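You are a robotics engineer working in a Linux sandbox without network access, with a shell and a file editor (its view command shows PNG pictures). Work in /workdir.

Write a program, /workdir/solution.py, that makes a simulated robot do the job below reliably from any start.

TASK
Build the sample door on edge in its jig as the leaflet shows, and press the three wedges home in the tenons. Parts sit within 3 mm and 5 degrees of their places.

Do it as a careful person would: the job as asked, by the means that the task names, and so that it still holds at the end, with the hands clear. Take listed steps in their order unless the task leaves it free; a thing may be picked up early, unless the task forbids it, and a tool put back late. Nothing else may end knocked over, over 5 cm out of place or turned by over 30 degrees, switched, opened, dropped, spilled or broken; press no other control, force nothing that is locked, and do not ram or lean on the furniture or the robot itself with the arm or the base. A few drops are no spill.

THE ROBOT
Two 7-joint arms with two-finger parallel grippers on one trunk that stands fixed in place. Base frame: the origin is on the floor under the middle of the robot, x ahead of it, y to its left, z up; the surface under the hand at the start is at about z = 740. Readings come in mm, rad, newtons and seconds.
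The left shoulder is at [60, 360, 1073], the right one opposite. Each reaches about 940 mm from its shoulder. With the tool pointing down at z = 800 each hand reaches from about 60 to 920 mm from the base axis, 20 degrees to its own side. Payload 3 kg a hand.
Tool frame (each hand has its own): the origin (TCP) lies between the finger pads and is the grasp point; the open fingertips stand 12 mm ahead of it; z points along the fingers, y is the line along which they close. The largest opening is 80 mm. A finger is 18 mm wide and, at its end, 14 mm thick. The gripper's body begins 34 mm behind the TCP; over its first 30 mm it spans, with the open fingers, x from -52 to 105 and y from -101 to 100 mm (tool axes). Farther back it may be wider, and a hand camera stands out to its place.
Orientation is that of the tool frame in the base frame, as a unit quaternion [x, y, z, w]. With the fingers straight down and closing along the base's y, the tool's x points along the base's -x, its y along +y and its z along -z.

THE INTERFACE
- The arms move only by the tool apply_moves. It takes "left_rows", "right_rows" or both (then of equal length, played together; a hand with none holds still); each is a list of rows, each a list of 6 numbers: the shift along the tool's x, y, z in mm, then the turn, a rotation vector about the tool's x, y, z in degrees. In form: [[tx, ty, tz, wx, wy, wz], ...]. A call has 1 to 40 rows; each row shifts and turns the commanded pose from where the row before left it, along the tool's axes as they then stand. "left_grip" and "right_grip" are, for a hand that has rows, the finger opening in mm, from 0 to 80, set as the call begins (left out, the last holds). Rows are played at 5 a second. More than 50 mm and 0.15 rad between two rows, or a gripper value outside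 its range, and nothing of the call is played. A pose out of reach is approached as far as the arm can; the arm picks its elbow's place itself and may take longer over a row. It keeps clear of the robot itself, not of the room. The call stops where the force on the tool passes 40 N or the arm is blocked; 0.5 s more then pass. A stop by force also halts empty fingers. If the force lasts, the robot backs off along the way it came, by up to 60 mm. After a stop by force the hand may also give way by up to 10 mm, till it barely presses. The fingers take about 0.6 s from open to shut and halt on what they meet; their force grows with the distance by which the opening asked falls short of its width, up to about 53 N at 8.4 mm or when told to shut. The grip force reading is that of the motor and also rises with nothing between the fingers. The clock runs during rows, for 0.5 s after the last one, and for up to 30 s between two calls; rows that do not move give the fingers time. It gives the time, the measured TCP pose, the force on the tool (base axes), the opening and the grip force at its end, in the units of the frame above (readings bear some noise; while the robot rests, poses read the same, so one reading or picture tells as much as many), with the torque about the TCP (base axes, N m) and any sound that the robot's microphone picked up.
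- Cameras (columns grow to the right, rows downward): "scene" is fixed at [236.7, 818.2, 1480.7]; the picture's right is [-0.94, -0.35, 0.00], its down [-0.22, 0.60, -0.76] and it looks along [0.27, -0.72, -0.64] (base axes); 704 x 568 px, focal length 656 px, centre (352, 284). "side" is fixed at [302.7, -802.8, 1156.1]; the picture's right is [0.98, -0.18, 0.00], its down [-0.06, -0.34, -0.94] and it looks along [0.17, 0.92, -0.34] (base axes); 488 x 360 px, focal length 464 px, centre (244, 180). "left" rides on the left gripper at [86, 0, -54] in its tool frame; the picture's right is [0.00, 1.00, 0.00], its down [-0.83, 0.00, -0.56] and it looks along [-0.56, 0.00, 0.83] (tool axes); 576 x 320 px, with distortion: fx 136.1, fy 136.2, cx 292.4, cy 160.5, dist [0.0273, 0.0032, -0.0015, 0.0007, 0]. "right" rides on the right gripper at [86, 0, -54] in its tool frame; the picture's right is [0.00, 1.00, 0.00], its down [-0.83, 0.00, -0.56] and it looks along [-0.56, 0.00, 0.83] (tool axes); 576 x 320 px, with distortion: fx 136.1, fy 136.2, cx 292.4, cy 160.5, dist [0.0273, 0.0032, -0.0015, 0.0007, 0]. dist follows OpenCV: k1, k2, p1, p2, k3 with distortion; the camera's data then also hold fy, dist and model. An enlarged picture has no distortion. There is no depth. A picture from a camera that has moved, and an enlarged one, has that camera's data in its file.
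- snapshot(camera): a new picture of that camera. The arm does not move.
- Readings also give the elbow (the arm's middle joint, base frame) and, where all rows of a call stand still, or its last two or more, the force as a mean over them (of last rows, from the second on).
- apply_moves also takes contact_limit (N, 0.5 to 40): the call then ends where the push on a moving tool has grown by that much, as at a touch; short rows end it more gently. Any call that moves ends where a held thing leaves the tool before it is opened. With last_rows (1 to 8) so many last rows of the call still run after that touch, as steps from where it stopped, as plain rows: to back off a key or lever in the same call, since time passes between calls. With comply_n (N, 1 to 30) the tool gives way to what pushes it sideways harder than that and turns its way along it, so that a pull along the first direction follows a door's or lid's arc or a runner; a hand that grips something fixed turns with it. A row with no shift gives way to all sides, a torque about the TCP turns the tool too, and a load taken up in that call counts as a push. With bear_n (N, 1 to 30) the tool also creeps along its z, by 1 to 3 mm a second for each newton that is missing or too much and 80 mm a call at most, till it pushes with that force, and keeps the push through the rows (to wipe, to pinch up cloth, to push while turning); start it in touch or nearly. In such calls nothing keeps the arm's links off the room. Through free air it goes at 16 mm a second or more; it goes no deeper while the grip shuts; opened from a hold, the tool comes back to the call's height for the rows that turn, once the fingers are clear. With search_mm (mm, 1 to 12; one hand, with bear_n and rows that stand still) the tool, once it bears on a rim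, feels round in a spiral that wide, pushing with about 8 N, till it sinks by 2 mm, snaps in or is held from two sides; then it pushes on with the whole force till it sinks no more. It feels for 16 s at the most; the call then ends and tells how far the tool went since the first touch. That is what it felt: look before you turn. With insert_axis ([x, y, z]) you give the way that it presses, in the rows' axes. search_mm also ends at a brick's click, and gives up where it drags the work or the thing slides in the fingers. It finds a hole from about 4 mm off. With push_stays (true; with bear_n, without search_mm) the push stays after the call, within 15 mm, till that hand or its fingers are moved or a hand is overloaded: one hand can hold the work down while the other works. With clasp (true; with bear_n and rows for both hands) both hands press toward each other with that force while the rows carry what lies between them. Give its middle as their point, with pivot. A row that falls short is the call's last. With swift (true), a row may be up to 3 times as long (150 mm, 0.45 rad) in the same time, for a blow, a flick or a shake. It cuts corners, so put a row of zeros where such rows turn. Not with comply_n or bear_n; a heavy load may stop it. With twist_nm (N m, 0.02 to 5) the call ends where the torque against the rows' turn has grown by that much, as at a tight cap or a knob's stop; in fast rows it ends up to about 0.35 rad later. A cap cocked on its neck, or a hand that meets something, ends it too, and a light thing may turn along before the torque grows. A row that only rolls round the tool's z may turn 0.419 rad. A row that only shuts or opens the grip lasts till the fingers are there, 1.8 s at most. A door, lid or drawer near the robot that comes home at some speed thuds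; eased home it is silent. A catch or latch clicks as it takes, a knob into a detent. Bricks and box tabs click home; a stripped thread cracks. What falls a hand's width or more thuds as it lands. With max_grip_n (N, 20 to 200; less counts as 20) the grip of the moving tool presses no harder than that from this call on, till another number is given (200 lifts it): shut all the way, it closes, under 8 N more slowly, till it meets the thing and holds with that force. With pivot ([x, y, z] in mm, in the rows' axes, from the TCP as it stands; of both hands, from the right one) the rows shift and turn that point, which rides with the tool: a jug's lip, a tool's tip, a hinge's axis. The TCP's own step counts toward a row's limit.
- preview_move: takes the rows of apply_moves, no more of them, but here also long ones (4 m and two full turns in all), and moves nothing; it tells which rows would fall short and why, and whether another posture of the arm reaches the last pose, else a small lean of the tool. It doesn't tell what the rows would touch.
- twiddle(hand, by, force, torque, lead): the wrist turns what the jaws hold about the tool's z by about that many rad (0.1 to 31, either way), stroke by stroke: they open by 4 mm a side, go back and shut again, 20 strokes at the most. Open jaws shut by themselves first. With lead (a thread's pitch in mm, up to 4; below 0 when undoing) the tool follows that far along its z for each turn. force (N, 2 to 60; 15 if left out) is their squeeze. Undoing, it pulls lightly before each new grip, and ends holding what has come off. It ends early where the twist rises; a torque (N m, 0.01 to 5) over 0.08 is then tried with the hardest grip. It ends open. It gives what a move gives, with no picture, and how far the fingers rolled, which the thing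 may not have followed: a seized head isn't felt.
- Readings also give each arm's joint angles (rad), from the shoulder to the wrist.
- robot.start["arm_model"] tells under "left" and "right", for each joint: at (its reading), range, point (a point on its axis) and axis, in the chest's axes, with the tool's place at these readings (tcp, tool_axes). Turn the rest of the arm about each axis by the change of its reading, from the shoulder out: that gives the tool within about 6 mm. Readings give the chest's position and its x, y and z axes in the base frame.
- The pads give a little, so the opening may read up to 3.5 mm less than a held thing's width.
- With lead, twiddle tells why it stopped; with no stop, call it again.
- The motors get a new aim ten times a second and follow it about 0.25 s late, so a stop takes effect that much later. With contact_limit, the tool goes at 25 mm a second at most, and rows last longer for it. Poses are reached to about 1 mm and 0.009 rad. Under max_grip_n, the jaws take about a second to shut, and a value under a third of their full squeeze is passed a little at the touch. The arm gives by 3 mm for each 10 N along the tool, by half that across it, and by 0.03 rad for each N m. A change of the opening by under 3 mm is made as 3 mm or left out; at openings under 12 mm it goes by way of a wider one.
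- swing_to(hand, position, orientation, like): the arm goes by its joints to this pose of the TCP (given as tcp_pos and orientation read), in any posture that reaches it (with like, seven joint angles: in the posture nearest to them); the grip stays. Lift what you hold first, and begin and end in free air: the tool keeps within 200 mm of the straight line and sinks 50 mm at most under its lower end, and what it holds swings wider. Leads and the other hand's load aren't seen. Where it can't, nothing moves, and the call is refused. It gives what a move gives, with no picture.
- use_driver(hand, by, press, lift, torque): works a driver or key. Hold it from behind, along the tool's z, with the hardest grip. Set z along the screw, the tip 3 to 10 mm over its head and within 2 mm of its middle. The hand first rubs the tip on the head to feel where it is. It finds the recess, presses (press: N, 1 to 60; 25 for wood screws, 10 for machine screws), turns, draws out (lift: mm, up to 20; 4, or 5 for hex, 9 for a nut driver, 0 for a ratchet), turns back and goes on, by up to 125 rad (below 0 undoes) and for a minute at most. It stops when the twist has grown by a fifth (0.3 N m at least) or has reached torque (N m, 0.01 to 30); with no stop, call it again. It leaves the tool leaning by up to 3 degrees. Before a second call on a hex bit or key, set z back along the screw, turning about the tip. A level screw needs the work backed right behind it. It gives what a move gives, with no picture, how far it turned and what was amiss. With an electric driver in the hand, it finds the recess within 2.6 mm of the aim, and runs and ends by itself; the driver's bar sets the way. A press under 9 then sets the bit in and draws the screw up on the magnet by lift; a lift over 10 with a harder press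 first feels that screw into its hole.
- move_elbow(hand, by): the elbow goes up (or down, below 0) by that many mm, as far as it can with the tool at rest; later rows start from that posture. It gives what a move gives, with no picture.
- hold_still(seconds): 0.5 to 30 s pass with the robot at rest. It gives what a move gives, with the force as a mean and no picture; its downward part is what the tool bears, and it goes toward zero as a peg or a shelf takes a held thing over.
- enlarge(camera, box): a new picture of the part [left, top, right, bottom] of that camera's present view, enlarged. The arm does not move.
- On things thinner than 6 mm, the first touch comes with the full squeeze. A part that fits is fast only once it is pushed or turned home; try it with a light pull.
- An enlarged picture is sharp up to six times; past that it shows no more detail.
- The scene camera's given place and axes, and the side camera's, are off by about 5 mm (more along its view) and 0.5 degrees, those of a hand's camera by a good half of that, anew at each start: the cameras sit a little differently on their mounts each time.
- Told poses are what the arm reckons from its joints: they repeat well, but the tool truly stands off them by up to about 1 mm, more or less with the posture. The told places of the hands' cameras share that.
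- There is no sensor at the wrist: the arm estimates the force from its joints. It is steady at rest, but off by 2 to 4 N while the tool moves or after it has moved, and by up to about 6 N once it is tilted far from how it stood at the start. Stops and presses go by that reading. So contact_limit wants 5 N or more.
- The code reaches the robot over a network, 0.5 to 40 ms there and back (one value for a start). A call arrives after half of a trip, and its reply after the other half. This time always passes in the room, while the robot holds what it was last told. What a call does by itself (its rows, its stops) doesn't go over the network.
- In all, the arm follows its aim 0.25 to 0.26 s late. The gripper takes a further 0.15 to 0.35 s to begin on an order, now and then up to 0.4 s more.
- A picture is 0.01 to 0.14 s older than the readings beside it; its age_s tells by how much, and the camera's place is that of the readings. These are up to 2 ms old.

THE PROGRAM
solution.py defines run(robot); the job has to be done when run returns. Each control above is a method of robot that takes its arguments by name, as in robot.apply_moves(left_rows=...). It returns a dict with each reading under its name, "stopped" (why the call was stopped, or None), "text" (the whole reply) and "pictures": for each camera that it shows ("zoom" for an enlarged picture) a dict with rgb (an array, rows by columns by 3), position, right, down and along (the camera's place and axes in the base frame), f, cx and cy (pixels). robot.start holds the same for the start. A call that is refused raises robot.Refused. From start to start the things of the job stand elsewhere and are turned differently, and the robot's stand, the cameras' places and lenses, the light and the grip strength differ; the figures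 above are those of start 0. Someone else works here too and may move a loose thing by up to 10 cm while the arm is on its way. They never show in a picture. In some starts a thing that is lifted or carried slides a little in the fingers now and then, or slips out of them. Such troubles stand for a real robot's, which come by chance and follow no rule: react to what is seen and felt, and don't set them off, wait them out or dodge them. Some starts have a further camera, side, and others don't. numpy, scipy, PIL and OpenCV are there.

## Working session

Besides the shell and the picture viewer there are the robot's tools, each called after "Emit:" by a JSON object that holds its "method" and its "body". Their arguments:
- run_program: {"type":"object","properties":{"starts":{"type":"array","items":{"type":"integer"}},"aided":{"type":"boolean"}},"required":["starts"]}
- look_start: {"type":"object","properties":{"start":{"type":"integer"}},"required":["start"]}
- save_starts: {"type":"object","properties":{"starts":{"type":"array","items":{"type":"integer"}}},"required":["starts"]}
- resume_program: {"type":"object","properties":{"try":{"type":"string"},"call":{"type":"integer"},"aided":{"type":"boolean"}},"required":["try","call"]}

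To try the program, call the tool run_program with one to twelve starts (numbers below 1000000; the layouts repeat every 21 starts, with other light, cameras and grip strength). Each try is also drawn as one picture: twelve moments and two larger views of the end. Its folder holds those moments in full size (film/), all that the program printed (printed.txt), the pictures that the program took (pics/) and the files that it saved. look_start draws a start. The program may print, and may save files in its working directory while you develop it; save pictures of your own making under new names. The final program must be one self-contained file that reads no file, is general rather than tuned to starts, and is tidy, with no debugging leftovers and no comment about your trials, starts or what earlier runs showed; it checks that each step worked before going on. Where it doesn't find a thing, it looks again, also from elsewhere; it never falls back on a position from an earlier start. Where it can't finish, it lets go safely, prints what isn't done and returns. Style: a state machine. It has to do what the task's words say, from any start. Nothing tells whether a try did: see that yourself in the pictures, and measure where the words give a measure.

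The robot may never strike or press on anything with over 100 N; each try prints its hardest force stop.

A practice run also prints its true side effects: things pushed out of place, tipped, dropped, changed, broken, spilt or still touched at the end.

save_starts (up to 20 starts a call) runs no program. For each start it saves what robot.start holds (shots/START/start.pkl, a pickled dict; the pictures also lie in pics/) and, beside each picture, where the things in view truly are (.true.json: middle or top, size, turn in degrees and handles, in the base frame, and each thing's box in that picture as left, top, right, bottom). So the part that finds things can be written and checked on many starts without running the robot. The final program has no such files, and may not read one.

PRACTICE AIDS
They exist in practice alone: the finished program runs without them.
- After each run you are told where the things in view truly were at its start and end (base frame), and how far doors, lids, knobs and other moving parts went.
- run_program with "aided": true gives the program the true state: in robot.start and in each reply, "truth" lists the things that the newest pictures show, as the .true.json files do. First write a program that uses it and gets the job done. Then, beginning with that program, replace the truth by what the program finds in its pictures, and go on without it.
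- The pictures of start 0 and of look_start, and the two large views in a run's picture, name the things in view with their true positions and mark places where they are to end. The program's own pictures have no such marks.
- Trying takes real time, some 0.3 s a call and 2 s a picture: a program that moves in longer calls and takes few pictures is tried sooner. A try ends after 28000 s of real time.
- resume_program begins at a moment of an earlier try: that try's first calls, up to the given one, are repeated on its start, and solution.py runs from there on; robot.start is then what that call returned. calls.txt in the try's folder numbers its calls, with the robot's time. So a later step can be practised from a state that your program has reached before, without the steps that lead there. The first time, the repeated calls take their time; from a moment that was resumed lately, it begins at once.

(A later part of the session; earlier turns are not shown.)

```bash
cd /workdir && cat src/30_vision* src/40_arm*
```

```text
# ---------------------------------------------------------------- pictures and edge fitting

# Middle and half range of each colour, as warmth log(r / b) and greenness log(g / sqrt(r b)).
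COLOURS = {"green": (0.0, 0.25, 0.22, 0.12), "grey": (0.0, 0.0, 0.25, 0.09),
           "wood": (1.15, 0.13, 0.75, 0.17), "red": (0.85, -0.2, 0.45, 0.13),
           "brown": (0.65, -0.06, 0.38, 0.1), "white": (0.1, 0.01, 0.22, 0.08)}
BENCH_GREENNESS = 0.19
ARM_ERROR = np.array([0.6, 0.6, 0.6, 0.0012, 0.0012, 0.0012])
MOUNT_ERROR = np.array([3.0, 3.0, 3.0, 0.006, 0.006, 0.006])
FREE = np.array([30.0, 30.0, 30.0, 0.3, 0.3, 0.3])


class Posed:
    """Anything with a pose that a fit may change."""

    def __init__(self, pose=None):
        self.pose = np.eye(4) if pose is None else pose


class Thing(Posed):
    def __init__(self, name, shape, pose=None):
        super().__init__(pose)
        self.name, self.shape = name, shape
        self.loose = False                      # a part that is not yet in the door
        self.sure = family(name) != "rail"      # its kind is beyond doubt
        self.failures = {}                      # failed grasps, by arm

    def boxes(self, pose=None):
        return moved_boxes(self.pose if pose is None else pose, self.shape.boxes)

    def cast(self, origin, rays):
        """How far each ray goes until it enters the thing."""
        way = rays_into_boxes(origin, rays, self.boxes())
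        near = np.isfinite(way)
        if near.any():
            way[near] = self.shape.cast(moved(inverse(self.pose), origin), rays[near] @ self.pose[:3, :3])
        return way


def tints(rgb):
    """Warmth, greenness and brightness of each pixel."""
    r, g, b = np.moveaxis(np.log(cv2.GaussianBlur(rgb.astype(np.float32), (0, 0), 0.8) + 2), -1, 0)
    return r - b, g - (r + b) / 2, np.exp(g)


class Camera(Posed):
    """A camera's lens and colour cast and, as its pose, the error of its mount."""

    def __init__(self, name, picture):
        super().__init__()
        self.name, self.cast, self.light = name, (0.0, 0.0), 90.0
        self.size = np.array(picture["rgb"].shape[1::-1])
        self.lens = np.array([[picture["f"], 0, picture["cx"]],
                              [0, picture.get("fy", picture["f"]), picture["cy"]], [0, 0, 1]], float)
        self.distortion = np.array(picture.get("dist", np.zeros(5)), float)
        self.balance([picture["rgb"]])

    def balance(self, pictures):
        """Take the green bench as the measure of colour and brightness."""
        warmth, green, light = np.hstack([np.reshape(tints(rgb), (3, -1)) for rgb in pictures])
        bench = (green > 0.12) & (np.abs(warmth) < 0.35) & (light > 30)
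        if bench.mean() > 0.02:
            self.cast = np.median(warmth[bench]), np.median(green[bench]) - BENCH_GREENNESS
            self.light = np.median(light[bench])

    def pixels(self, local):
        """Where points, given in the camera's frame, lie in its whole picture."""
        slopes = np.clip(local[:, :2] / np.maximum(local[:, 2:], 1), -3, 3)
        return cv2.projectPoints(np.column_stack([slopes, np.ones(len(local))]), np.zeros(3), np.zeros(3),
                                 self.lens, self.distortion)[0][:, 0]


class View:
    """An enlarged picture.  Its station is the arm's error, shared by pictures from one place."""

    def __init__(self, picture, camera, station, blockers):
        axes = np.column_stack([picture["right"], picture["down"], picture["along"]])
        self.told = frame(Rotation.from_matrix(axes).as_matrix(), picture["position"])
        self.camera, self.station, self.blockers = camera, station, blockers
        self.f, self.centre = picture["f"], np.array([picture["cx"], picture["cy"]]) - 0.5
        self.rgb = np.asarray(picture["rgb"])
        self.size = np.array(self.rgb.shape[1::-1])
        self.masks = {}

    @property
    def pose(self):
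        return self.told @ self.station.pose @ self.camera.pose

    def project(self, points):
        local = moved(inverse(self.pose), points)
        depth = local[..., 2]
        return local[..., :2] / np.maximum(depth, 1)[..., None] * self.f + self.centre, depth

    def holds(self, pixels, depth, margin=0):
        return (depth > 25) & (pixels >= margin).all(-1) & (pixels < self.size - 1 - margin).all(-1)

    def rays(self, pixels):
        local = np.column_stack([(pixels - self.centre) / self.f, np.ones(len(pixels))])
        return unit(local) @ self.pose[:3, :3].T

    def mask(self, colour):
        """Per pixel: 2 where it has that colour, 0 where not, 1 where it is too dark to tell."""
        if colour not in self.masks:
            warmth, green, light = tints(self.rgb)
            w, g, w_range, g_range = COLOURS[colour]
            has = ((np.abs(warmth - self.camera.cast[0] - w) < w_range)
                   & (np.abs(green - self.camera.cast[1] - g) < g_range))
            if colour == "white":
                has &= light > 1.25 * self.camera.light
            self.masks[colour] = np.where(has, 2, self.rgb.max(2) < 28).astype(np.uint8)
        return self.masks[colour]

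    def coloured(self, colour, pixels):
        at = np.clip(np.rint(pixels), 0, self.size - 1).astype(int)
        return self.mask(colour)[at[..., 1], at[..., 0]] / 2

    def unhidden(self, points, others):
        """True where neither the robot nor one of the other things hides the point."""
        eye = self.pose[:3, 3]
        rays, way = unit(points - eye), np.linalg.norm(points - eye, axis=1)
        clear = rays_into_boxes(eye, rays, self.blockers) > way
        for other in others:
            clear &= other.cast(eye, rays) > way - 1.0
        return clear


class Track:
    """The picture's edges that lie within reach (mm) of a thing's visible edges."""

    PEAKS = 5

    def __init__(self, view, thing, others, reach):
        self.view, self.thing = view, thing
        shape, eye = thing.shape, view.pose[:3, 3]
        points = moved(thing.pose, shape.points)
        pixels, depth = view.project(points)
        along = view.project(points + shape.tangents @ thing.pose[:3, :3].T)[0] - pixels
        scale = view.f / np.maximum(depth, 1)
        keep = np.flatnonzero(view.holds(pixels, depth, 4) & (np.linalg.norm(along, axis=1) > 0.25 * scale))
        if len(keep):
            way = np.linalg.norm(points[keep] - eye, axis=1)
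            keep = keep[thing.cast(eye, unit(points[keep] - eye)) > way - 0.4]
        if len(keep):
            keep = keep[view.unhidden(points[keep], [other for other in others if other is not thing])]
        self.count = len(keep)
        if self.count:
            self.points, self.start, self.scale = shape.points[keep], pixels[keep], scale[keep]
            along = unit(along[keep])
            self.normal = along[:, ::-1] * (1, -1)
            self.offsets, self.strength = self.find_peaks(along, reach)
            self.weigh_outline()

    def find_peaks(self, along, reach):
        half = int(np.clip(reach * np.median(self.scale), 3, 45)) + 2
        steps = np.arange(-half, half + 1)
        line = self.start[:, None] + steps[:, None] * self.normal[:, None]
        profile = sum(cv2.remap(self.view.rgb, (line + k * along[:, None]).astype(np.float32), None,
                                cv2.INTER_LINEAR, borderMode=cv2.BORDER_REPLICATE).astype(np.float32)
                      for k in (-2, -1, 0, 1, 2)) / 5
        slope = np.linalg.norm(profile[:, 2:] - profile[:, :-2], axis=2)
        light = np.linalg.norm(profile[:, 2:] + profile[:, :-2], axis=2) / 2
        before, here, after = slope[:, :-2], slope[:, 1:-1], slope[:, 2:]
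        contrast = np.where((here > before) & (here >= after), here / (light[:, 1:-1] + 40), 0)
        offsets = steps[2:-2] + 0.5 * (before - after) / np.minimum(before - 2 * here + after, -1e-6)
        best = np.argsort(-contrast, axis=1)[:, :self.PEAKS]
        contrast = np.take_along_axis(contrast, best, 1)
        offsets = np.clip(np.take_along_axis(offsets, best, 1), -half, half)
        return offsets, contrast ** 2 / (contrast ** 2 + 0.07 ** 2)

    def weigh_outline(self):
        """An edge counts for less where the thing's colour is missing on its side of it."""
        view, eye = self.view, self.view.pose[:3, 3]
        found = self.start[:, None] + self.offsets[..., None] * self.normal[:, None]
        for side in (-2.5, 2.5):
            solid = np.isfinite(self.thing.cast(eye, view.rays(self.start + side * self.normal)))
            has = view.coloured(self.thing.shape.colour, found + side * self.normal[:, None])
            self.strength = self.strength * np.where(solid[:, None], 0.3 + 0.7 * has, 1)

    def misses(self):
        """Pixels from the thing's edges, as they now lie, to the edges that were found."""
        now = self.view.project(moved(self.thing.pose, self.points))[0]
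        return self.offsets - ((now - self.start) * self.normal).sum(1)[:, None]

    def support(self):
        """From 0 to 1 for each edge point: how well the picture bears it out."""
        width = np.hypot(0.8, 0.4 * self.scale)[:, None]
        return (self.strength * np.exp(-0.5 * (self.misses() / width) ** 2)).max(1)

    def equations(self, blur):
        """Rates of the misses for a twist of the thing about the origin, the misses, their weights."""
        camera, points = self.view.pose, moved(self.thing.pose, self.points)
        local = moved(inverse(camera), points)
        rate = np.column_stack([self.normal, -(self.normal * local[:, :2]).sum(1) / local[:, 2]])
        rate = rate * (self.view.f / local[:, 2:]) @ camera[:3, :3].T
        misses, width = self.misses(), np.hypot(0.7, blur * self.scale)
        votes = self.strength * np.exp(-0.5 * (misses / width[:, None]) ** 2)
        total = votes.sum(1)
        miss = (votes * misses).sum(1) / np.maximum(total, 1e-9)
        weight = total / (total + 0.15) / (6 * (0.5 + (max(blur, 0.3) * self.scale) ** 2))
        return np.hstack([rate, np.cross(points, rate)]), miss, weight


def fit(views, things, priors, others=(), reaches=(5.0, 1.5)):
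    """Move whatever has a prior, {posed: (pose, spread)}, until the things' edges match the views.

    Things, cameras and stations may have priors.  Returns the tracks and each one's covariance.
    """
    slots = {posed: slice(6 * i, 6 * i + 6) for i, posed in enumerate(priors)}
    hiding = list(things) + [other for other in others if other not in things]
    for reach in reaches:
        tracks = [Track(view, thing, hiding, reach) for view in views for thing in things]
        tracks = [track for track in tracks if track.count]
        for blur in np.geomspace(0.6 * reach, max(0.12 * reach, 0.2), 7):
            normal, right = np.zeros((6 * len(slots),) * 2), np.zeros(6 * len(slots))
            for posed, (pose, spread) in priors.items():
                normal[slots[posed], slots[posed]] += np.diag(spread ** -2.0)
                right[slots[posed]] += to_twist(inverse(posed.pose) @ pose) / spread ** 2
            for track in tracks:
                view = track.view
                rates, miss, weight = track.equations(blur)
                square, pull = rates.T @ (rates * weight[:, None]), rates.T @ (miss * weight)
                parts = [(slots[posed], sign * adjoint(pose)) for posed, sign, pose in (
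                    (track.thing, 1, track.thing.pose), (view.camera, -1, view.pose),
                    (view.station, -1, view.told @ view.station.pose)) if posed in slots]
                for rows, a in parts:
                    right[rows] += a.T @ pull
                    for columns, b in parts:
                        normal[rows, columns] += a.T @ square @ b
            step = np.linalg.solve(normal, right)
            for posed, slot in slots.items():
                posed.pose = posed.pose @ from_twist(step[slot])
    covariance = np.linalg.inv(normal)
    return tracks, {posed: covariance[slot, slot] for posed, slot in slots.items()}


def supports(tracks, thing):
    return np.concatenate([track.support() for track in tracks if track.thing is thing] + [np.zeros(0)])


def station_priors(views):
    return {view.station: (np.eye(4), ARM_ERROR) for view in views}


# ---------------------------------------------------------------- arms

DOWN = frame(np.diag([-1.0, 1.0, -1.0]))
READY = np.array([0.0, 0.0, 0.0, 2.1, 0.0, 1.0, 0.0])


class Trouble(Exception):
    """A step did not go as planned."""


def rotation_errors(wanted, actual):
    return Rotation.from_matrix(wanted @ actual.transpose(0, 2, 1)).as_rotvec()


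class Arm:
    """One arm: its kinematics, its latest readings and what it holds."""

    def __init__(self, name, start):
        self.name, self.side = name, 1 if name == "left" else -1
        model = start["arm_model"][name]
        chest = frame(np.transpose(start["chest axes"]), start["chest position"])
        self.zero, (self.low, self.high) = np.array(model["at"]), np.transpose(model["range"])
        self.pivots, self.axes = moved(chest, model["point"]), unit(model["axis"]) @ chest[:3, :3].T
        self.tool_zero = chest @ frame(Rotation.from_matrix(np.transpose(model["tool_axes"])).as_matrix(),
                                       model["tcp"])
        self.read(start)
        picture = start["pictures"][name]
        axes = Rotation.from_matrix(np.column_stack([picture["right"], picture["down"], picture["along"]]))
        self.mount = inverse(frame(self.tool_zero[:3, :3], self.tool[:3, 3])) @ frame(
            axes.as_matrix(), picture["position"])
        self.camera = Camera(name, picture)
        self.rest = shift(300, 450 * self.side, BENCH_HEIGHT + 390) @ DOWN
        self.rest_joints = self.postures(self.rest)[0]
        self.held, self.grip = None, None       # the held thing and its pose in the tool frame

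    def read(self, reply):
        self.tool = frame(Rotation.from_quat(reply[self.name + "_orientation"]).as_matrix(),
                          reply[self.name + "_tcp_pos"])
        self.joints = np.array(reply[self.name + "_joint angles"])
        self.opening = reply[self.name + "_gripper_width"]
        self.force = np.array(reply[self.name + "_ft_force"])

    def forward(self, joints):
        """For rows of joint angles: tool poses, and each joint's pivot and axis."""
        joints = np.atleast_2d(joints)
        axes, place = np.eye(3)[None], np.zeros((1, 3))
        pivots, directions = np.empty((2, len(joints), 7, 3))
        for i, (pivot, axis) in enumerate(zip(self.pivots, self.axes)):
            pivots[:, i], directions[:, i] = axes @ pivot + place, axes @ axis
            angle, cross = (joints[:, i] - self.zero[i])[:, None, None], np.cross(np.eye(3), axis)
            axes = axes @ (np.eye(3) + np.sin(angle) * cross + (1 - np.cos(angle)) * (cross @ cross))
            place = pivots[:, i] - axes @ pivot
        tools = np.tile(np.eye(4), (len(joints), 1, 1))
        tools[:, :3, :3], tools[:, :3, 3] = axes @ self.tool_zero[:3, :3], axes @ self.tool_zero[:3, 3] + place
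        return tools, pivots, directions

    def solve(self, tools, joints, rounds=25):
        """Joint angles for the tool poses, from the given ones on, and which poses were reached."""
        tools = np.reshape(tools, (-1, 4, 4))
        joints = np.array(np.broadcast_to(joints, (len(tools), 7)))
        for count in range(rounds + 1):
            now, pivots, axes = self.forward(joints)
            error = np.hstack([(tools[:, :3, 3] - now[:, :3, 3]) / 300,
                               rotation_errors(tools[:, :3, :3], now[:, :3, :3])])
            size = np.linalg.norm(error, axis=1, keepdims=True)
            if count == rounds:
                return joints, size[:, 0] < 0.004
            rates = np.concatenate([np.cross(axes, now[:, None, :3, 3] - pivots) / 300, axes], axis=2)
            ease = (READY - joints) * (0.15, 0, 0.15, 0, 0.05, 0, 0) * (count < rounds - 4)
            rest = error * np.minimum(1, 0.6 / np.maximum(size, 1e-9)) - (ease[:, None] @ rates)[:, 0]
            square = rates.transpose(0, 2, 1) @ rates + 0.004 * np.eye(6)
            joints = np.clip(joints + ease + (rates @ np.linalg.solve(square, rest[..., None]))[..., 0],
                             self.low, self.high)

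    def postures(self, tools):
        """An easy posture for each tool pose and its strain, which is infinite out of reach."""
        tools = np.reshape(tools, (-1, 4, 4))
        seeds = np.tile(READY, (len(tools), 1))
        wrist = tools[:, :3, 3] - 200 * tools[:, :3, 2] - self.pivots[0]
        seeds[:, 0] = np.arctan2(wrist[:, 1], wrist[:, 0]) * np.sign(self.axes[0, 2])
        now, _, axes = self.forward(seeds)
        spin = Rotation.from_matrix(tools[:, :3, :3] @ now[:, :3, :3].transpose(0, 2, 1)).as_quat()
        roll = 2 * np.arctan2((spin[:, :3] * axes[:, 6]).sum(1), spin[:, 3])
        middle = (self.low[6] + self.high[6]) / 2
        seeds[:, 6] = np.clip((roll - middle + np.pi) % (2 * np.pi) - np.pi + middle, self.low[6], self.high[6])
        joints, reached = self.solve(tools, seeds)
        return joints, np.where(reached, self.strain(joints), np.inf)

    def reach_costs(self, tools, costs, obstacles):
        """The costs with the strain of each pose added; infinite out of reach or where a link is blocked."""
        costs, free = np.array(costs, float), np.flatnonzero(np.isfinite(costs))
        if len(free):
            joints, strain = self.postures(tools[free])
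            costs[free] += np.where(least_gaps(self.link_boxes(joints)[:, 1:], obstacles) > 5, strain, np.inf)
        return costs

    def strain(self, joints):
        """Grows as joints near their ends or the elbow nears the stretch."""
        room = np.minimum(joints - self.low, self.high - joints)
        room[:, 3] = np.minimum(room[:, 3], joints[:, 3] - 0.55)
        cost = (np.maximum(0.5 - room, 0) ** 2).sum(1) * 12 + 0.15 * joints[:, 4] ** 2
        return np.where(room.min(1) > 0.1, cost, np.inf)

    def link_boxes(self, joints):
        """For rows of joint angles, boxes round the upper arm, the forearm and the wrist."""
        shoulder, elbow, wrist = self.forward(joints)[1][:, [0, 3, 4]].transpose(1, 0, 2)
        along = unit(wrist - elbow)
        return np.stack([rod_box(shoulder, elbow, 70), rod_box(elbow - 60 * along, wrist - 150 * along, 70),
                         rod_box(wrist - 150 * along, wrist + 55 * along, 72)], 1)

    def boxes(self, tool=None, joints=None):
        """Boxes round the whole arm, as it stands or in the given posture."""
        tool, joints = (self.tool, self.joints) if tool is None else (tool, joints)
        return np.vstack([moved_boxes(tool, hand_boxes(self.opening)), self.link_boxes(joints)[0], self.base_box()])

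    def base_box(self):
        return rod_box(self.pivots[0] - 340 * Z, self.pivots[0] + 70 * Z, 95)

    def gaps(self, tools, obstacles, opening=None, load=None, joints=None):
        """For each tool pose, the least gap from the obstacles to the hand, its load and (with joints) the links."""
        tools = np.reshape(tools, (-1, 4, 4))
        sets = [moved_boxes(tools, hand_boxes(self.opening if opening is None else opening))]
        if load is not None:
            sets.append(moved_boxes(tools, load))
        if joints is not None:
            sets.append(self.link_boxes(joints)[:, 1:])
        return least_gaps(np.concatenate(sets, 1), obstacles)

    def load(self):
        return None if self.held is None else self.held.boxes(self.grip)

    def route(self, goal, obstacles):
        """Tool poses that lead to the goal posture clear of the obstacles, or None."""
        ends = np.array([self.joints, goal])
        tools = self.forward(ends)[0]
        needed = min(15.0, 0.85 * self.gaps(tools, obstacles, None, self.load(), ends).min())
        needed = min(needed, needed / 0.7)
        top = tools[:, 2, 3].max()
        vias = [[]]
        for height in (0, 50, 110, 180):
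            for back in (0, 80, 160):
                lifted = [shift(-back, 0, top + height - tool[2, 3]) @ tool for tool in tools]
                joints, reached = self.solve(lifted, ends)
                vias += [[joints[i] for i in pick] for pick in ((0,), (1,), (0, 1)) if reached[list(pick)].all()]
        chance = np.random.default_rng(0)
        vias += [list(ends + chance.normal(0, spread, (2, 7))) for spread in np.linspace(0.15, 0.5, 80)]
        for via in vias:
            stops = np.clip([self.joints, *via, goal], self.low, self.high)
            joints = np.vstack([np.linspace(a, b, 2 + int(self.travel(a, b) / 12))[1:]
                                for a, b in zip(stops, stops[1:])])
            path = self.forward(joints)[0]
            if all(self.gaps(path[k::3], obstacles, None, self.load(), joints[k::3]).min() >= needed
                   for k in range(min(3, len(path)))):
                return path
        return None

    def travel(self, a, b):
        """Roughly how far the hand's corners move between two postures."""
        tools = self.forward(np.linspace(a, b, 5))[0]
        return sum(max(d, 3.5 * angle) for d, angle in map(apart, tools, tools[1:]))
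```

```bash
cd /workdir && cat src/50_finding* src/55_grasps*
```

```text
# ---------------------------------------------------------------- finding things

def plane_pixels(view, origin, step):
    """The homography from a level grid, columns along x and rows along y, to the picture."""
    back = inverse(view.pose)
    local = np.column_stack([back[:3, 0] * step, back[:3, 1] * step, moved(back, origin)])
    return np.array([[view.f, 0, view.centre[0]], [0, view.f, view.centre[1]], [0, 0, 1]]) @ local


def on_plane(view, image, origin, step, size, free):
    """A one-channel image as it falls on a level grid; 0 outside the picture and beyond its free depths."""
    warp = plane_pixels(view, origin, step)
    depth = np.add.outer(np.arange(size[1], dtype=np.float32) * np.float32(warp[2, 1]) + np.float32(warp[2, 2]),
                         np.arange(size[0], dtype=np.float32) * np.float32(warp[2, 0]))
    image, free = (cv2.warpPerspective(each, warp, size, flags=cv2.INTER_NEAREST | cv2.WARP_INVERSE_MAP)
                   for each in (image, free))
    return image * ((depth > 25) & (depth < free))


def depths(view, boxes, coarse=4):
    """For each pixel, the depth at which the boxes begin."""
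    size = view.size // coarse
    pixels = (np.stack(np.meshgrid(*map(np.arange, size)), -1).reshape(-1, 2) + 0.5) * coarse - 0.5
    rays = view.rays(pixels)
    depth = np.minimum(rays_into_boxes(view.pose[:3, 3], rays, boxes), 1e4) * (rays @ view.pose[:3, 2])
    depth = cv2.erode(depth.reshape(size[::-1]).astype(np.float32), np.ones((3, 3)))
    return cv2.resize(depth, tuple(view.size), interpolation=cv2.INTER_NEAREST)


def colour_share(views, colour, origin, step, size, boxes=()):
    """For each cell of a level grid, the share of the views that show the colour, and their number."""
    has, seen = np.zeros((2, size[1], size[0]), np.float32)
    for view in views:
        state = on_plane(view, view.mask(colour) + 1, origin, step, size, depths(view, np.vstack([view.blockers, *boxes])))
        has += state == 3
        seen += state > 0
    return has / np.maximum(seen, 1), seen


def find_bench(views):
    """The bench's frame, from the pattern of grey fixtures on its green top, and how well it matches."""
    origin, step, size, half = np.array([-300.0, -1200.0, BENCH_HEIGHT + 18]), 5.0, (360, 480), 115
    grey = colour_share(views, "grey", origin, step, size)[0] - colour_share(views, "green", origin, step, size)[0]
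    best = (-np.inf, None)
    for yaw in np.arange(-40, 41, 2):
        pattern = np.zeros((2 * half + 1,) * 2, np.float32)
        patches = [(block(-200, 120, -430, 460, 0, 0), -1)] + [
            (moved(pose, SHAPES[name].corners), 2) for name, pose in FIXTURES.items()]
        for corners, value in patches:
            cells = np.rint(moved(turn(Z, yaw), corners)[:, :2] / step + half).astype(np.int32)
            cv2.fillConvexPoly(pattern, cv2.convexHull(cells), value)
        match = cv2.filter2D(grey, -1, pattern / np.abs(pattern).sum(), borderType=cv2.BORDER_CONSTANT)
        _, score, _, (i, j) = cv2.minMaxLoc(match)
        if score > best[0]:
            best = score, shift(origin[0] + i * step, origin[1] + j * step, BENCH_HEIGHT) @ turn(Z, yaw)
    return best[1], best[0]


def posed_points(poses, points):
    return points.astype(np.float32) @ poses[:, :3, :3].transpose(0, 2, 1) + poses[:, None, :3, 3]


def climb(score, poses, spread, keep, rounds=24):
    """Improve poses by random twists of a shrinking spread, dropping the worst.  Returns the best first."""
    chance, poses = np.random.default_rng(0), np.array(poses, np.float32)
    values = score(poses)
    for count, scale in zip(np.geomspace(min(len(poses), 12 * keep), keep, rounds), np.geomspace(1, 0.12, rounds)):
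        order = np.argsort(-values)[:int(count)]
        poses, values = poses[order], values[order]
        twists = chance.normal(0, scale * spread, (len(poses) * 8, 6)) * (chance.random((len(poses) * 8, 6)) < 0.5)
        steps = np.tile(np.eye(4, dtype=np.float32), (len(twists), 1, 1))
        steps[:, :3, :3], steps[:, :3, 3] = Rotation.from_rotvec(twists[:, 3:]).as_matrix(), twists[:, :3]
        trials = poses[:, None] @ steps.reshape(-1, 8, 4, 4)
        tried = score(trials.reshape(-1, 4, 4)).reshape(-1, 8)
        better = tried.max(1) > values
        poses[better], values[better] = trials[better, tried.argmax(1)[better]], tried.max(1)[better]
    order = np.argsort(-values)
    return poses[order].astype(float), values[order]


def find_leaflet(views, bench):
    """The leaflet's pose, from its white sheet against the green top, and how well it matches."""
    across = np.linspace(-200, 200, 11)
    groups = [([(0.57 * z, y, z) for y in across for z in (5, 14)], "white"),
              ([(0.57 * z, y, z) for y in across for z in (40, 80, 140)], "white"),
              ([(x, y, 0) for y in across for x in (-5, -20)], "green")]
    for side, (y, colour) in itertools.product((-1, 1), ((203, "white"), (217, "green"))):
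        groups.append(([(0.57 * z, side * y, z) for z in (0, 8, 16, 25, 40, 60)], colour))

    def score(poses):
        total = 0
        for points, colour in groups:
            points = posed_points(poses, np.array(points))
            votes = {"white": 0.5, "green": 0.5}
            for view in views:
                pixels, depth = view.project(points)
                for name in votes:
                    votes[name] += (view.holds(pixels, depth) & (view.coloured(name, pixels) == 1)).sum(1)
            total += np.log(0.1 + votes[colour] / sum(votes.values())) / len(groups)
        return np.exp(total) - 0.1

    seeds = [bench @ shift(x, y) @ turn(Z, yaw) for x, y, yaw
             in itertools.product(range(60, 260, 15), range(-200, 201, 20), range(-18, 19, 6))]
    poses, values = climb(score, seeds, np.array([8, 15, 0, 0, 0, 0.05]), 4, 12)
    return poses[0], values[0]


class Hull:
    """The room over the bench that looks like one colour from all sides and that no known thing explains."""

    STEP, HEIGHT = 3.5, 180.0

    def __init__(self, views, colour, area, known):
        self.views, self.low = views, area.min(0)
        size = np.ceil(np.r_[(area.max(0) - self.low)[:2], self.HEIGHT] / self.STEP).astype(int)
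        self.low[2] += self.STEP / 2
        self.against, has = np.zeros((2, *size[::-1]), np.uint8)
        boxes = [thing.boxes() for thing in known]
        for view in views:
            free, state = depths(view, np.vstack([view.blockers, *boxes])), view.mask(colour) + 1
            for k in range(size[2]):
                plane = self.low + k * self.STEP * Z, self.STEP, tuple(size[:2])
                seen = on_plane(view, state, *plane, free)
                has[k] += seen == 3
                self.against[k] += seen == 1
        self.cells = np.nonzero((has >= 2) & (self.against <= (has >= 4)))
        self.points = self.low + np.column_stack(self.cells[::-1]) * self.STEP
        self.votes = np.zeros((len(views), len(self.points)), bool)
        for view, votes in zip(views, self.votes):
            pixels, depth = view.project(self.points)
            votes[:] = view.holds(pixels, depth) & (view.coloured(colour, pixels) == 1)
        self.solid = np.zeros(self.against.shape, bool)
        self.fresh, self.field = None, None
        self.explain([thing for thing in known if thing.shape.colour == colour], known)

    def explain(self, things, solids):
        """Give the pixels that show these things no more say, and keep the search out of the solids."""
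        for view, votes in zip(self.views, self.votes):
            if things and votes.any():
                boxes, eye = np.vstack([thing.boxes() for thing in things]), view.pose[:3, 3]
                boxes[:, 3:6] += 1.5
                votes[votes] = np.isinf(rays_into_boxes(eye, unit(self.points[votes] - eye), boxes))
        for box in (box for thing in solids for box in thing.boxes()):
            axes = box[6:].reshape(3, 3)
            reach = np.abs(axes) @ box[3:6]
            low, high = (np.clip((box[:3] + side * reach - self.low) / self.STEP + 0.5, 0, self.solid.shape[::-1])
                         .astype(int) for side in (-1, 1))
            window = tuple(slice(a, b) for a, b in zip(low[::-1], high[::-1]))
            places = self.low + np.moveaxis(np.mgrid[window][::-1], 0, -1) * self.STEP
            self.solid[window] |= (np.abs((places - box[:3]) @ axes) < box[3:6] - 1).all(-1)
        self.fresh = np.minimum(self.votes.sum(0), 4) / 4 * ~self.solid[self.cells]
        field = np.zeros(self.solid.shape, np.float32)
        field[self.cells] = self.fresh
        field -= np.where(self.solid, 1, 0.4 * np.minimum(self.against, 2))
        self.field = np.pad(ndimage.gaussian_filter(field, 0.6), 1, constant_values=-0.8)

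    def values(self, poses, points):
        cells = (posed_points(poses, points) - self.low.astype(np.float32)) / self.STEP + 1.5
        i, j, k = np.moveaxis(np.clip(cells.astype(int), 0, np.array(self.field.shape[::-1]) - 1), -1, 0)
        return self.field[k, j, i]

    def guesses(self, shape, count):
        """Up to so many different poses in which the shape fills the hull well."""
        chance, size = np.random.default_rng(0), shape.high - shape.low
        weights = self.fresh ** 2
        if weights.sum() < 5:
            return []
        a, b = self.points[chance.choice(len(weights), (2, 300000), p=weights / weights.sum())]
        length = np.linalg.norm(b - a, axis=1)
        pairs = np.flatnonzero((length > 0.4 * size.max()) & (length < size.max())
                               & (np.abs(b - a)[:, 2] < 0.9 * length))[:6000]
        if not len(pairs):
            return []
        along = unit(b - a)[pairs]
        side = unit(np.cross(Z, along))
        side = np.where(chance.random((len(pairs), 1)) < 0.5, side, np.cross(along, side))
        seeds = np.tile(np.eye(4), (len(pairs), 1, 1))
        seeds[:, :3, :3] = np.roll(np.stack([along, side, np.cross(along, side)], -1), size.argmax(), -1)
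        seeds[:, :3, 3] = (a + b)[pairs] / 2
        spread = np.r_[size / 25 + 2, np.where(size == size.max(), 0.3, 14 / size.max())]
        inner, shell = shape.lattice(-2.5), shape.lattice(7.0)
        shell = shell[shape.outside(shell) > 6]
        poses, values = climb(lambda trials: self.values(trials, inner).mean(1)
                              - 0.7 * np.maximum(self.values(trials, shell), 0).mean(1), seeds, spread, 40)
        found = []
        for pose, value in zip(poses, values):
            if value > max(0.05, 0.5 * values[0]) and all(apart(pose, other)[0] > 15 for other in found):
                found.append(pose)
        return found[:count]


def showing(views, thing):
    """The views that hold a good part of the thing."""
    points = moved(thing.pose, thing.shape.points[::4])
    return [view for view in views if view.holds(*view.project(points)).mean() > 0.15]


def place_exactly(views, thing, others, reaches=(5.0, 1.5), spread=FREE):
    """Fit one thing.  Returns the support of each of its visible edge points."""
    return supports(fit(showing(views, thing), [thing], {thing: (thing.pose, spread)}, others, reaches)[0], thing)


def coloured_share(views, thing, others):
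    """How much of the thing's visible surface has its colour, and from how many points that is told."""
    points, votes = moved(thing.pose, thing.shape.lattice(-2.5)), []
    for view in views:
        pixels, depth = view.project(points)
        inside, eye = view.holds(pixels, depth, 2), view.pose[:3, 3]
        if inside.any():
            rays = unit(points[inside] - eye)
            way = thing.cast(eye, rays)
            hit = np.isfinite(way)
            if hit.any():
                clear = view.unhidden(eye + rays[hit] * way[hit, None], others)
                votes += list(view.coloured(thing.shape.colour, pixels[inside][hit][clear]))
    return np.mean(votes) if votes else 0.0, len(votes)


def quality(support):
    return support.sum() / (len(support) + 15)


def evidence(support):
    """Edges that are there speak for a guess, missing ones against it."""
    return (support - 0.35).sum()


def variants(names, pose):
    """The things of these kinds, each way round, whose bodies have the same outline in that pose."""
    middle = shift(*SHAPES[names[0]].boxes[0, :3])
    return [Thing(name, SHAPES[name], pose @ middle @ flip @ inverse(middle))
            for name in names for flip in SHAPES[name].flips]


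def pick_out(hull, names, known):
    """The best thing of one of these like-sized kinds in the hull, and how well it is borne out."""
    shape = SHAPES[names[0]]
    long = (shape.high - shape.low).argmax()
    best = (None, 0.0)
    for guess in hull.guesses(shape, 5):
        others = [thing for thing in known if box_gaps(thing.boxes(), moved_boxes(guess, shape.boxes)).min() < 60]
        level = np.degrees(np.arctan2(guess[2, long - 1], guess[2, long - 2]))
        trials = [Thing(names[0], shape, guess @ turn(np.eye(3)[long], level + roll)) for roll in range(0, 180, 30)]
        rough = max(trials, key=lambda thing: quality(place_exactly(hull.views, thing, others, (7.0, 4.0, 2.0))))
        fits = [(thing, place_exactly(hull.views, thing, others, (3.0, 1.5))) for thing in variants(names, rough.pose)]
        thing, support = max(fits, key=lambda pair: evidence(pair[1]) * (1 + 0.08 * pair[0].pose[2, 2]))
        value = quality(support) * np.clip(0.6 + hull.values(thing.pose[None], shape.lattice(-2.5)).mean(), 0, 1)
        if value > best[1]:
            best = thing, value
        if value > 0.66:
            break
    return best


def levelled(pose):
    """The pose with its most upright axis set exactly upright, if it nearly is."""
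    axis = pose[:3, np.abs(pose[2, :3]).argmax()]
    swing = np.cross(axis * np.sign(axis[2]), Z)
    return frame(rotation(swing) @ pose[:3, :3], pose[:3, 3]) if np.linalg.norm(swing) < 0.2 else pose


def groove_darkness(views, rail, side):
    """How much darker than its lips the middle of one narrow side of a rail looks, as a log ratio."""
    seen = Thing("lock rail", SHAPES["lock rail"], rail.pose)
    value = quality(place_exactly(views, seen, (), (6.0, 3.0, 1.2), np.array([3, 3, 3, 0.02, 0.02, 0.02])))
    ratios = []
    for view, z in itertools.product(views, range(-62, 45, 3)):
        points = moved(seen.pose, [(18 * side, y, z) for y in (-8, 8, -3.3, 0, 3.3)])
        pixels, depth = view.project(points)
        if view.holds(pixels, depth, 2).all() and view.unhidden(points, ()).all():
            light = np.log([cv2.getRectSubPix(view.rgb, (3, 3), tuple(pixel)).mean() + 3 for pixel in pixels])
            ratios.append(light[:2].min() - np.sort(light[2:])[:2].mean())
    note(f"groove side {side} q {value:.2f} n {len(ratios)} dark {np.percentile(ratios, (20, 50, 80)) if ratios else 0}", views=views, things=[seen])
    if value < 0.3 or len(ratios) < 6:
        raise Trouble("the rail's side cannot be made out")
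    return np.median(ratios)


def in_slots(views, poses, names, known):
    """The things of these kinds that stand in the slots of a rack."""
    trials, found = [Thing(names[0], SHAPES[names[0]], pose) for pose in poses], []
    top = trials[0].shape.lattice(-2.5)
    for trial in trials:
        points, votes = moved(trial.pose, top[top[:, 2] > 0]), {name: [] for name in names}
        for view in views:
            pixels, depth = view.project(points)
            seen = view.holds(pixels, depth)
            if seen.any():
                seen &= view.unhidden(points, [other for other in trials + known if other is not trial])
                for name in names:
                    votes[name] += list(view.coloured(SHAPES[name].colour, pixels[seen]))
        share, name = max((sum(votes[name]) / (len(votes[name]) + 2), name) for name in names)
        note(f"slot {name} {share:.2f}")
        if share > 0.45:
            found.append(Thing(name, SHAPES[name], trial.pose))
    for thing in found:
        place_exactly(views, thing, found + known, (3.0, 1.2), np.array([0.7, 0.7, 0.5, 0.02, 0.01, 0.01]))
    return found

# ---------------------------------------------------------------- grasps

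# Where the fingers may pinch each family of parts: closing axis, width, places.
STILE_SITES = [(x, 0, 0) for x in (0, -20, 20, -45, 45, -70, 70, -95, 95, -115, 115, -148, 148)]
RAIL_SITES, TENON_SITES = [(0, 0, z) for z in (-57, -35, -10, 15, 38)], [(0, 0, 61), (0, 0, -80)]
SITES = {"stile": [(Y, 22, STILE_SITES + [(x, 0, 9) for x, _, _ in STILE_SITES]), (Z, 36, STILE_SITES)],
         "rail": [(X, 36, RAIL_SITES), (Y, 22, RAIL_SITES), (Y, 9, TENON_SITES), (X, 22, TENON_SITES)],
         "board": [(Y, 9, [(x, 0, z) for x in (0, -8, 8, -16, 16, -24, 24, -40, 40) for z in (-13, 13)]),
                   (Z, 43.4, [(x, 0, 0) for x in (0, -20, 20, -40, 40)])],
         "wedge": [(Y, 8.6, [(0, 0, z) for z in (13, 8, 0, -11)]), (X, 13.9, [(0, 0, 11)])]}
PAD = np.array([(x, 0, z) for x in np.linspace(-7.5, 7.5, 5) for z in np.linspace(-3.5, 10.5, 5)])
PAD_MIDDLE = 3.5


def along_z(poses, distance):
    return offset(poses, poses[..., :3, 2] * distance)


class Grasps:
    """Tool poses in a part's frame before and after the fingers shut, widths, and costs for weak holds.

    The two poses differ where the hand comes rolled, so that the fingers turn the part to lie flat on them.
    """

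    def __init__(self, poses, holds, widths, costs):
        self.poses, self.holds, self.widths, self.costs = poses, holds, widths, costs

    def __getitem__(self, index):
        return Grasps(self.poses[index], self.holds[index], self.widths[index], self.costs[index])


def pad_shares(shape, poses, axis, width):
    """How much of the worse pad lies on the part."""
    points, closing = posed_points(poses, PAD), poses[:, None, :3, 1]
    shares = []
    for side in (1, -1):
        way = (side * width / 2 - points @ axis) / (closing @ axis)
        inside = shape.outside((points + way[..., None] * closing).reshape(-1, 3)) < 0
        shares.append(inside.reshape(len(poses), -1).mean(1))
    return np.min(shares, axis=0)


@functools.cache
def grasps_of(name, rolls=(0,)):
    shape, sets = SHAPES[name], []
    for (axis, width, places), roll in itertools.product(SITES[family(name)], rolls):
        across = np.roll(axis, 1)
        turns = np.array([frame(np.column_stack([np.cross(side * axis, across), side * axis, across])) @ turn(Y, angle)
                          @ shift(z=-PAD_MIDDLE - back) for side in (1, -1) for angle in range(0, 360, 15)
                          for back in ((0, 3.5, 7) if roll == 0 else (0, 2, 4, 6, 8))])
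        holds, poses = (np.vstack([shift(*place) @ turn(shape.length_axis, angle) @ turns for place in places])
                        for angle in (0, roll))
        share = pad_shares(shape, poses, axis, width - (6.0 if name == "wedge" else 2.0))
        boxes = moved_boxes(holds, hand_boxes(width + 6))
        good = ((share > 0.23) & (least_gaps(boxes[:, :len(FINGERS)], shape.boxes) > 0.9)
                & (least_gaps(boxes[:, len(FINGERS):], shape.boxes) > 4))
        lever = np.linalg.norm(holds[:, :3, 3], axis=1) * (0.016 if family(name) == "stile" else 0.006)
        costs = lever ** 2 + 2.5 * (1 - share) ** 2 + abs(roll) / 10
        sets.append((poses[good], holds[good], np.full(good.sum(), width + 0.3 * abs(roll)), costs[good]))
    return Grasps(*map(np.concatenate, zip(*sets)))


def way_in(tools):
    """Unit vectors along which the open hand comes to a grasp: along its fingers and from above."""
    closing = tools[..., :3, 1]
    return unit(unit(closing * closing[..., 2:] - Z) + tools[..., :3, 2])


def free_grasps(pose, grasps, obstacles):
    """For each grasp of a part that lies in that pose: its cost, infinite if blocked, and the opening to come with."""
    tools = pose @ grasps.poses
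    costs, openings = np.full(len(tools), np.inf), np.zeros(len(tools))
    left = np.flatnonzero(tools[:, 2, 2] < -0.1)
    for play, need, cost in ((13, 4, 0), (7, 3, 0.5), (3.5, 1.5, 1.5), (1.2, 0.4, 4)):
        opening = np.minimum(grasps.widths[left] + 2 * play, 80)
        boxes = moved_boxes(tools[left], hand_boxes(opening))
        body = least_gaps(boxes[:, len(FINGERS):], obstacles, 15)
        fingers = least_gaps(boxes[:, :len(FINGERS)], obstacles, 5)
        free = (body > 3) & (fingers > min(need, 1.5))
        for back in (15, 35, 60):
            before = offset(tools[left[free]], -back * way_in(tools[left[free]]))
            free[free] = least_gaps(moved_boxes(before, hand_boxes(opening[free])), obstacles, 5) > need
        costs[left[free]] = (cost + 0.1 * (15 - body) + 0.1 * (5 - fingers))[free]
        openings[left[free]] = opening[free]
        left = left[~free & (body > 3)]
    return costs + grasps.costs + 1.5 * (1 + tools[:, 2, 2]), openings
```

```bash
cd /workdir && cat src/60_cell* 
```

```text
# ---------------------------------------------------------------- the robot in its workplace

STATIONS = ({"left": (((-230, 90, 330), (-30, 40)), ((80, 380, 310), (60, 200)), ((-200, 430, 330), (-20, 330))),
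             "right": (((-20, -40, 350), (20, -20)), ((60, -300, 320), (20, -60)), ((-220, -330, 330), (-60, -200)))},
            {"left": (((90, 100, 340), (60, 0)), ((-60, 280, 330), (0, 300)), ((160, 450, 340), (150, 330))),
             "right": (((-250, -120, 330), (-80, 0)), ((110, -150, 350), (70, -60)), ((-40, -430, 330), (0, -300)))})


class Cell:
    """The robot, the things round it and the plain means to move and look among them."""

    def __init__(self, robot):
        self.robot, self.sounds = robot, ""
        self.arms = [Arm(name, robot.start) for name in ("left", "right")]
        self.bench, self.things = None, []

    def other(self, arm):
        return self.arms[arm is self.arms[0]]

    def take(self, reply):
        self.sounds += str(reply.get("heard", ""))
        for arm in self.arms:
            arm.read(reply)
            if arm.held:
                arm.held.pose = arm.tool @ arm.grip
        return reply["stopped"]

    def room(self, skip=()):
        """Boxes round the furniture and round all things but the skipped and the held ones."""
        if self.bench is None:
            return np.array([as_box(block(0, 1500, -1500, 1500, 0, BENCH_HEIGHT + 60))])
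        held = [arm.held for arm in self.arms]
        return np.vstack([moved_boxes(self.bench, SURROUNDINGS)]
                         + [thing.boxes() for thing in self.things if thing not in skip and thing not in held])

    def room_for(self, arm, skip=()):
        """What the arm has to keep clear of once the other one rests."""
        other = self.other(arm)
        return np.vstack([self.room(skip), other.boxes(other.rest, other.rest_joints), arm.base_box()])

    def obstacles(self, arm, skip=()):
        other = self.other(arm)
        load = [other.held.boxes()] if other.held and other.held not in (*skip, arm.held) else []
        return np.vstack([self.room(skip), other.boxes(), arm.base_box(), *load])

    # -- moving

    @staticmethod
    def rows(poses):
        twists = [to_twist(inverse(a) @ b) for a, b in zip(poses, poses[1:])]
        return [[*map(float, twist[:3]), *map(float, np.degrees(twist[3:]))] for twist in twists]

    def follow(self, arm, poses, **options):
        """Take the tool through the poses.  Returns why it stopped, or None."""
        rows = self.rows([arm.tool, *poses])
        for first in range(0, len(rows), 40):
            stopped = self.take(self.robot.apply_moves(**{arm.name + "_rows": rows[first:first + 40]}, **options))
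            if stopped:
                return stopped
        return None

    def straight(self, arm, tool, step=20.0, **options):
        return self.follow(arm, between(arm.tool, tool, step, step / 4), **options)

    def set_grip(self, arm, opening, **options):
        return self.follow(arm, [arm.tool], **{arm.name + "_grip": float(opening)}, **options)

    def try_travel(self, arm, tool):
        """Go round all obstacles to a pose in free air.  False if the hand does not get there."""
        joints, strain = arm.postures(tool)
        if not np.isfinite(strain[0]):
            return False
        path, other = arm.route(joints[0], self.obstacles(arm)), self.other(arm)
        if path is None and not other.held and arm.route(joints[0], self.room_for(arm)) is not None:
            path = arm.route(joints[0], self.obstacles(arm)) if self.park(other) else None
        if path is None:
            note(f"no way for {arm.name}")
            return False
        poses = [arm.tool]
        for pose, following in zip(path, path[1:]):
            distance, angle = apart(poses[-1], following)
            if distance > (30 if arm.held else 42) or angle > 7.5 or len(poses) == 1:
                poses += between(poses[-1], pose, 45, 8)
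        stopped = self.follow(arm, poses[1:] + between(poses[-1], tool, 15, 4))
        if stopped:
            raise Trouble(f"the {arm.name} hand was stopped on its way: {stopped}")
        distance, angle = apart(arm.tool, tool)
        note(f"travel {arm.name} left {distance:.1f} {angle:.1f} joints {arm.joints} planned {joints[0]}", quiet=distance < 8 and angle < 3)
        if distance > 8 or angle > 3:
            return False
        if distance > 1.5 or angle > 0.6:
            self.straight(arm, tool)
        return True

    def travel(self, arm, tool):
        if not self.try_travel(arm, tool):
            raise Trouble(f"the {arm.name} hand does not get to its next place")

    def park(self, arm):
        """Send an arm to its resting place.  False if it is there already."""
        if apart(arm.tool, arm.rest)[0] < 10:
            return False
        self.travel(arm, arm.rest)
        return True

    # -- looking

    def shoot(self, arm, points, fineness, most=4):
        """Enlarged pictures that cover the points at about that many mm a pixel."""
        camera = arm.camera
        local = moved(inverse(arm.tool @ arm.mount @ camera.pose), points)
        pixels = camera.pixels(local)
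        inside = (local[:, 2] > 25) & (pixels > 0).all(1) & (pixels < camera.size * (1, 0.9)).all(1)
        if not inside.any():
            return []
        pixels, depth = pixels[inside], np.median(local[inside, 2])
        low, high = pixels.min(0) - 4, pixels.max(0) + 4
        zoom = np.clip(depth / camera.lens[0, 0] / fineness, 1, 6)
        while True:
            counts = np.ceil((high - low) * zoom / camera.size - 0.02).astype(int)
            cells = np.unique(((pixels - low) / (high - low) * counts).astype(int), axis=0)
            if len(cells) <= most:
                break
            zoom *= 0.93
        half = camera.size / np.clip((camera.size * counts / (high - low)).min(), 1, 6) / 2
        blockers = np.vstack([moved_boxes(arm.tool, hand_boxes(arm.opening + 1)), self.other(arm).boxes()])
        blockers = np.delete(blockers, [11, 12], 0)     # the camera itself and its stalk
        station, views = Posed(), []
        for cell in cells:
            middle = np.clip(low + (cell + 0.5) * (high - low) / counts, half, camera.size - half)
            box = np.rint([*(middle - half), *(middle + half)]).astype(int).tolist()
            views.append(View(self.robot.enlarge(camera=arm.name, box=box)["pictures"]["zoom"],
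                              camera, station, blockers))
        return views

    def viewpoints(self, arm, target, eyes):
        """Tool poses with the camera at one of the eyes and the target well in its picture, and their costs."""
        turns = np.array([(turn(Z, yaw) @ turn(Y, pitch) @ turn(X, roll) @ DOWN)[:3, :3] for yaw, pitch, roll
                          in itertools.product(range(0, 360, 20), (-30, -15, 0, 15, 30), (-20, 0, 20))])
        tools, costs = [], []
        for eye, cost in eyes:
            sight = (target - eye) @ (turns @ arm.mount[:3, :3])
            across, down = (sight[:, :2] / np.maximum(sight[:, 2:], 1)).T
            for i in np.flatnonzero((np.abs(across) < 0.7) & (down > -0.7) & (down < 0.05)):
                tools.append(frame(turns[i], eye - turns[i] @ arm.mount[:3, 3]))
                costs.append(cost + across[i] ** 2 + 2 * (down[i] + 0.3) ** 2 + 2 * (1 + turns[i, 2, 2]))
        return np.array(tools).reshape(-1, 4, 4), np.array(costs)

    def aim(self, arm, target, eyes, wanted=None, hiding=(), keep_off=()):
        """Bring the camera to the best of the eyes, [(place, cost)], from which it sees the wanted points."""
        tools, costs = self.viewpoints(arm, target, eyes)
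        if not len(tools):
            return False
        joints, strain = arm.postures(tools)
        costs = costs + strain + 0.25 * np.abs(joints - arm.joints).max(1)
        obstacles, ranked = np.vstack([self.obstacles(arm), *keep_off]), []
        hiding = np.vstack([self.other(arm).boxes(), *hiding])
        for i in np.argsort(costs)[:400]:
            if not np.isfinite(costs[i]) or len(ranked) > 2 and costs[i] > min(ranked)[0]:
                break
            if arm.gaps(tools[i], obstacles, None, arm.load(), joints[i])[0] > 22:
                hidden = 0.0
                if wanted is not None:
                    eye = (tools[i] @ arm.mount)[:3, 3]
                    boxes = np.vstack([hiding, moved_boxes(tools[i], hand_boxes(arm.opening)[:7])])
                    hidden = np.mean(rays_into_boxes(eye, unit(wanted - eye), boxes)
                                     < np.linalg.norm(wanted - eye, axis=1) - 3)
                ranked.append((costs[i] + 4 * hidden, i))
        return any(self.try_travel(arm, tools[i]) for _, i in sorted(ranked)[:3])

    def thing(self, name):
        return next(thing for thing in self.things if thing.name == name)

    def area_points(self, area=WORK_AREA):
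        low, high = area.min(0), area.max(0)
        return moved(self.bench, [(x, y, 15) for x in np.arange(low[0], high[0], 30)
                                  for y in np.arange(low[1], high[1], 30)])

    def first_look(self):
        """Find the bench, its fixtures and the leaflet from high above."""
        ground = np.array([(x, y, BENCH_HEIGHT) for x in range(250, 1151, 50) for y in range(-650, 651, 50)])
        for arm in self.arms:
            self.straight(arm, raised(arm.tool, max(0, BENCH_HEIGHT + 400 - arm.tool[2, 3])), 35)
        views = []
        for x, y in ((470, 230), (560, 380), (380, 330)):
            for arm in self.arms:
                self.travel(arm, shift(x, y * arm.side, BENCH_HEIGHT + 400) @ turn(Y, -15) @ DOWN)
            for arm in self.arms:
                new = self.shoot(arm, ground, 1.8, 4)
                arm.camera.balance([view.rgb for view in new])
                views += new
            bench, match = find_bench(views)
            leaflet, leaflet_match = find_leaflet(views, bench)
            note(f"bench {match:.2f} {bench[:3, 3].round()} leaflet {leaflet_match:.2f} {leaflet[:3, 3].round()}")
            if match > 0.4 and leaflet_match > 0.7:
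                self.bench = bench
                self.things = [Thing(name, SHAPES[name], bench @ pose) for name, pose in FIXTURES.items()]
                self.things.append(Thing("leaflet", SHAPES["leaflet"], leaflet))
                return views
        raise Trouble("the jig was not found")

    def survey(self, stations):
        """Pictures of the whole work area from each arm's stations, given as eye and target on the bench."""
        views, area = [], self.area_points()
        for arm in self.arms:
            self.park(self.other(arm))
            for eye, target in stations[arm.name]:
                eye, target = moved(self.bench, [eye, (*target, 0)])
                eyes = [(eye + (dx, 0, dz), (abs(dx) + dz) / 100) for dx in (0, -70, 70, -140) for dz in (0, 70)]
                if self.aim(arm, target, eyes):
                    near = np.linalg.norm((area - (eye + target) / 2)[:, :2], axis=1) < 430
                    views += self.shoot(arm, area[near], 1.0, 4)
        return views

    def calibrate(self, views):
        """Fit the fixtures, the leaflet and the cameras' mounts to the views."""
        priors = {thing: (thing.pose, np.array([6, 6, 2, 0.002, 0.002, 0.02])) for thing in self.things}
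        priors.update({arm.camera: (np.eye(4), MOUNT_ERROR) for arm in self.arms})
        fit(views, self.things, {**priors, **station_priors(views)}, (), (9.0, 4.0, 1.5))
        self.bench = self.thing("jig").pose @ inverse(FIXTURES["jig"])

    def close_look(self, arm, things, middle, radius, fineness=0.3, most=3):
        """Pictures of as much of the things as lies within the radius of the middle."""
        points = np.vstack([moved(thing.pose, thing.shape.points) for thing in things])
        return self.shoot(arm, points[np.linalg.norm(points - middle, axis=1) < radius], fineness, most)

    def arm_error(self, views, references):
        """Maps true poses to the poses that the arm tells where it took the views."""
        view = views[0]
        fit(views, references, {view.station: (np.eye(4), 2 * ARM_ERROR)}, self.things, (4.0, 2.0, 1.0))
        error = view.told @ view.camera.pose @ inverse(view.pose)
        view.station.pose = np.eye(4)
        return error
```

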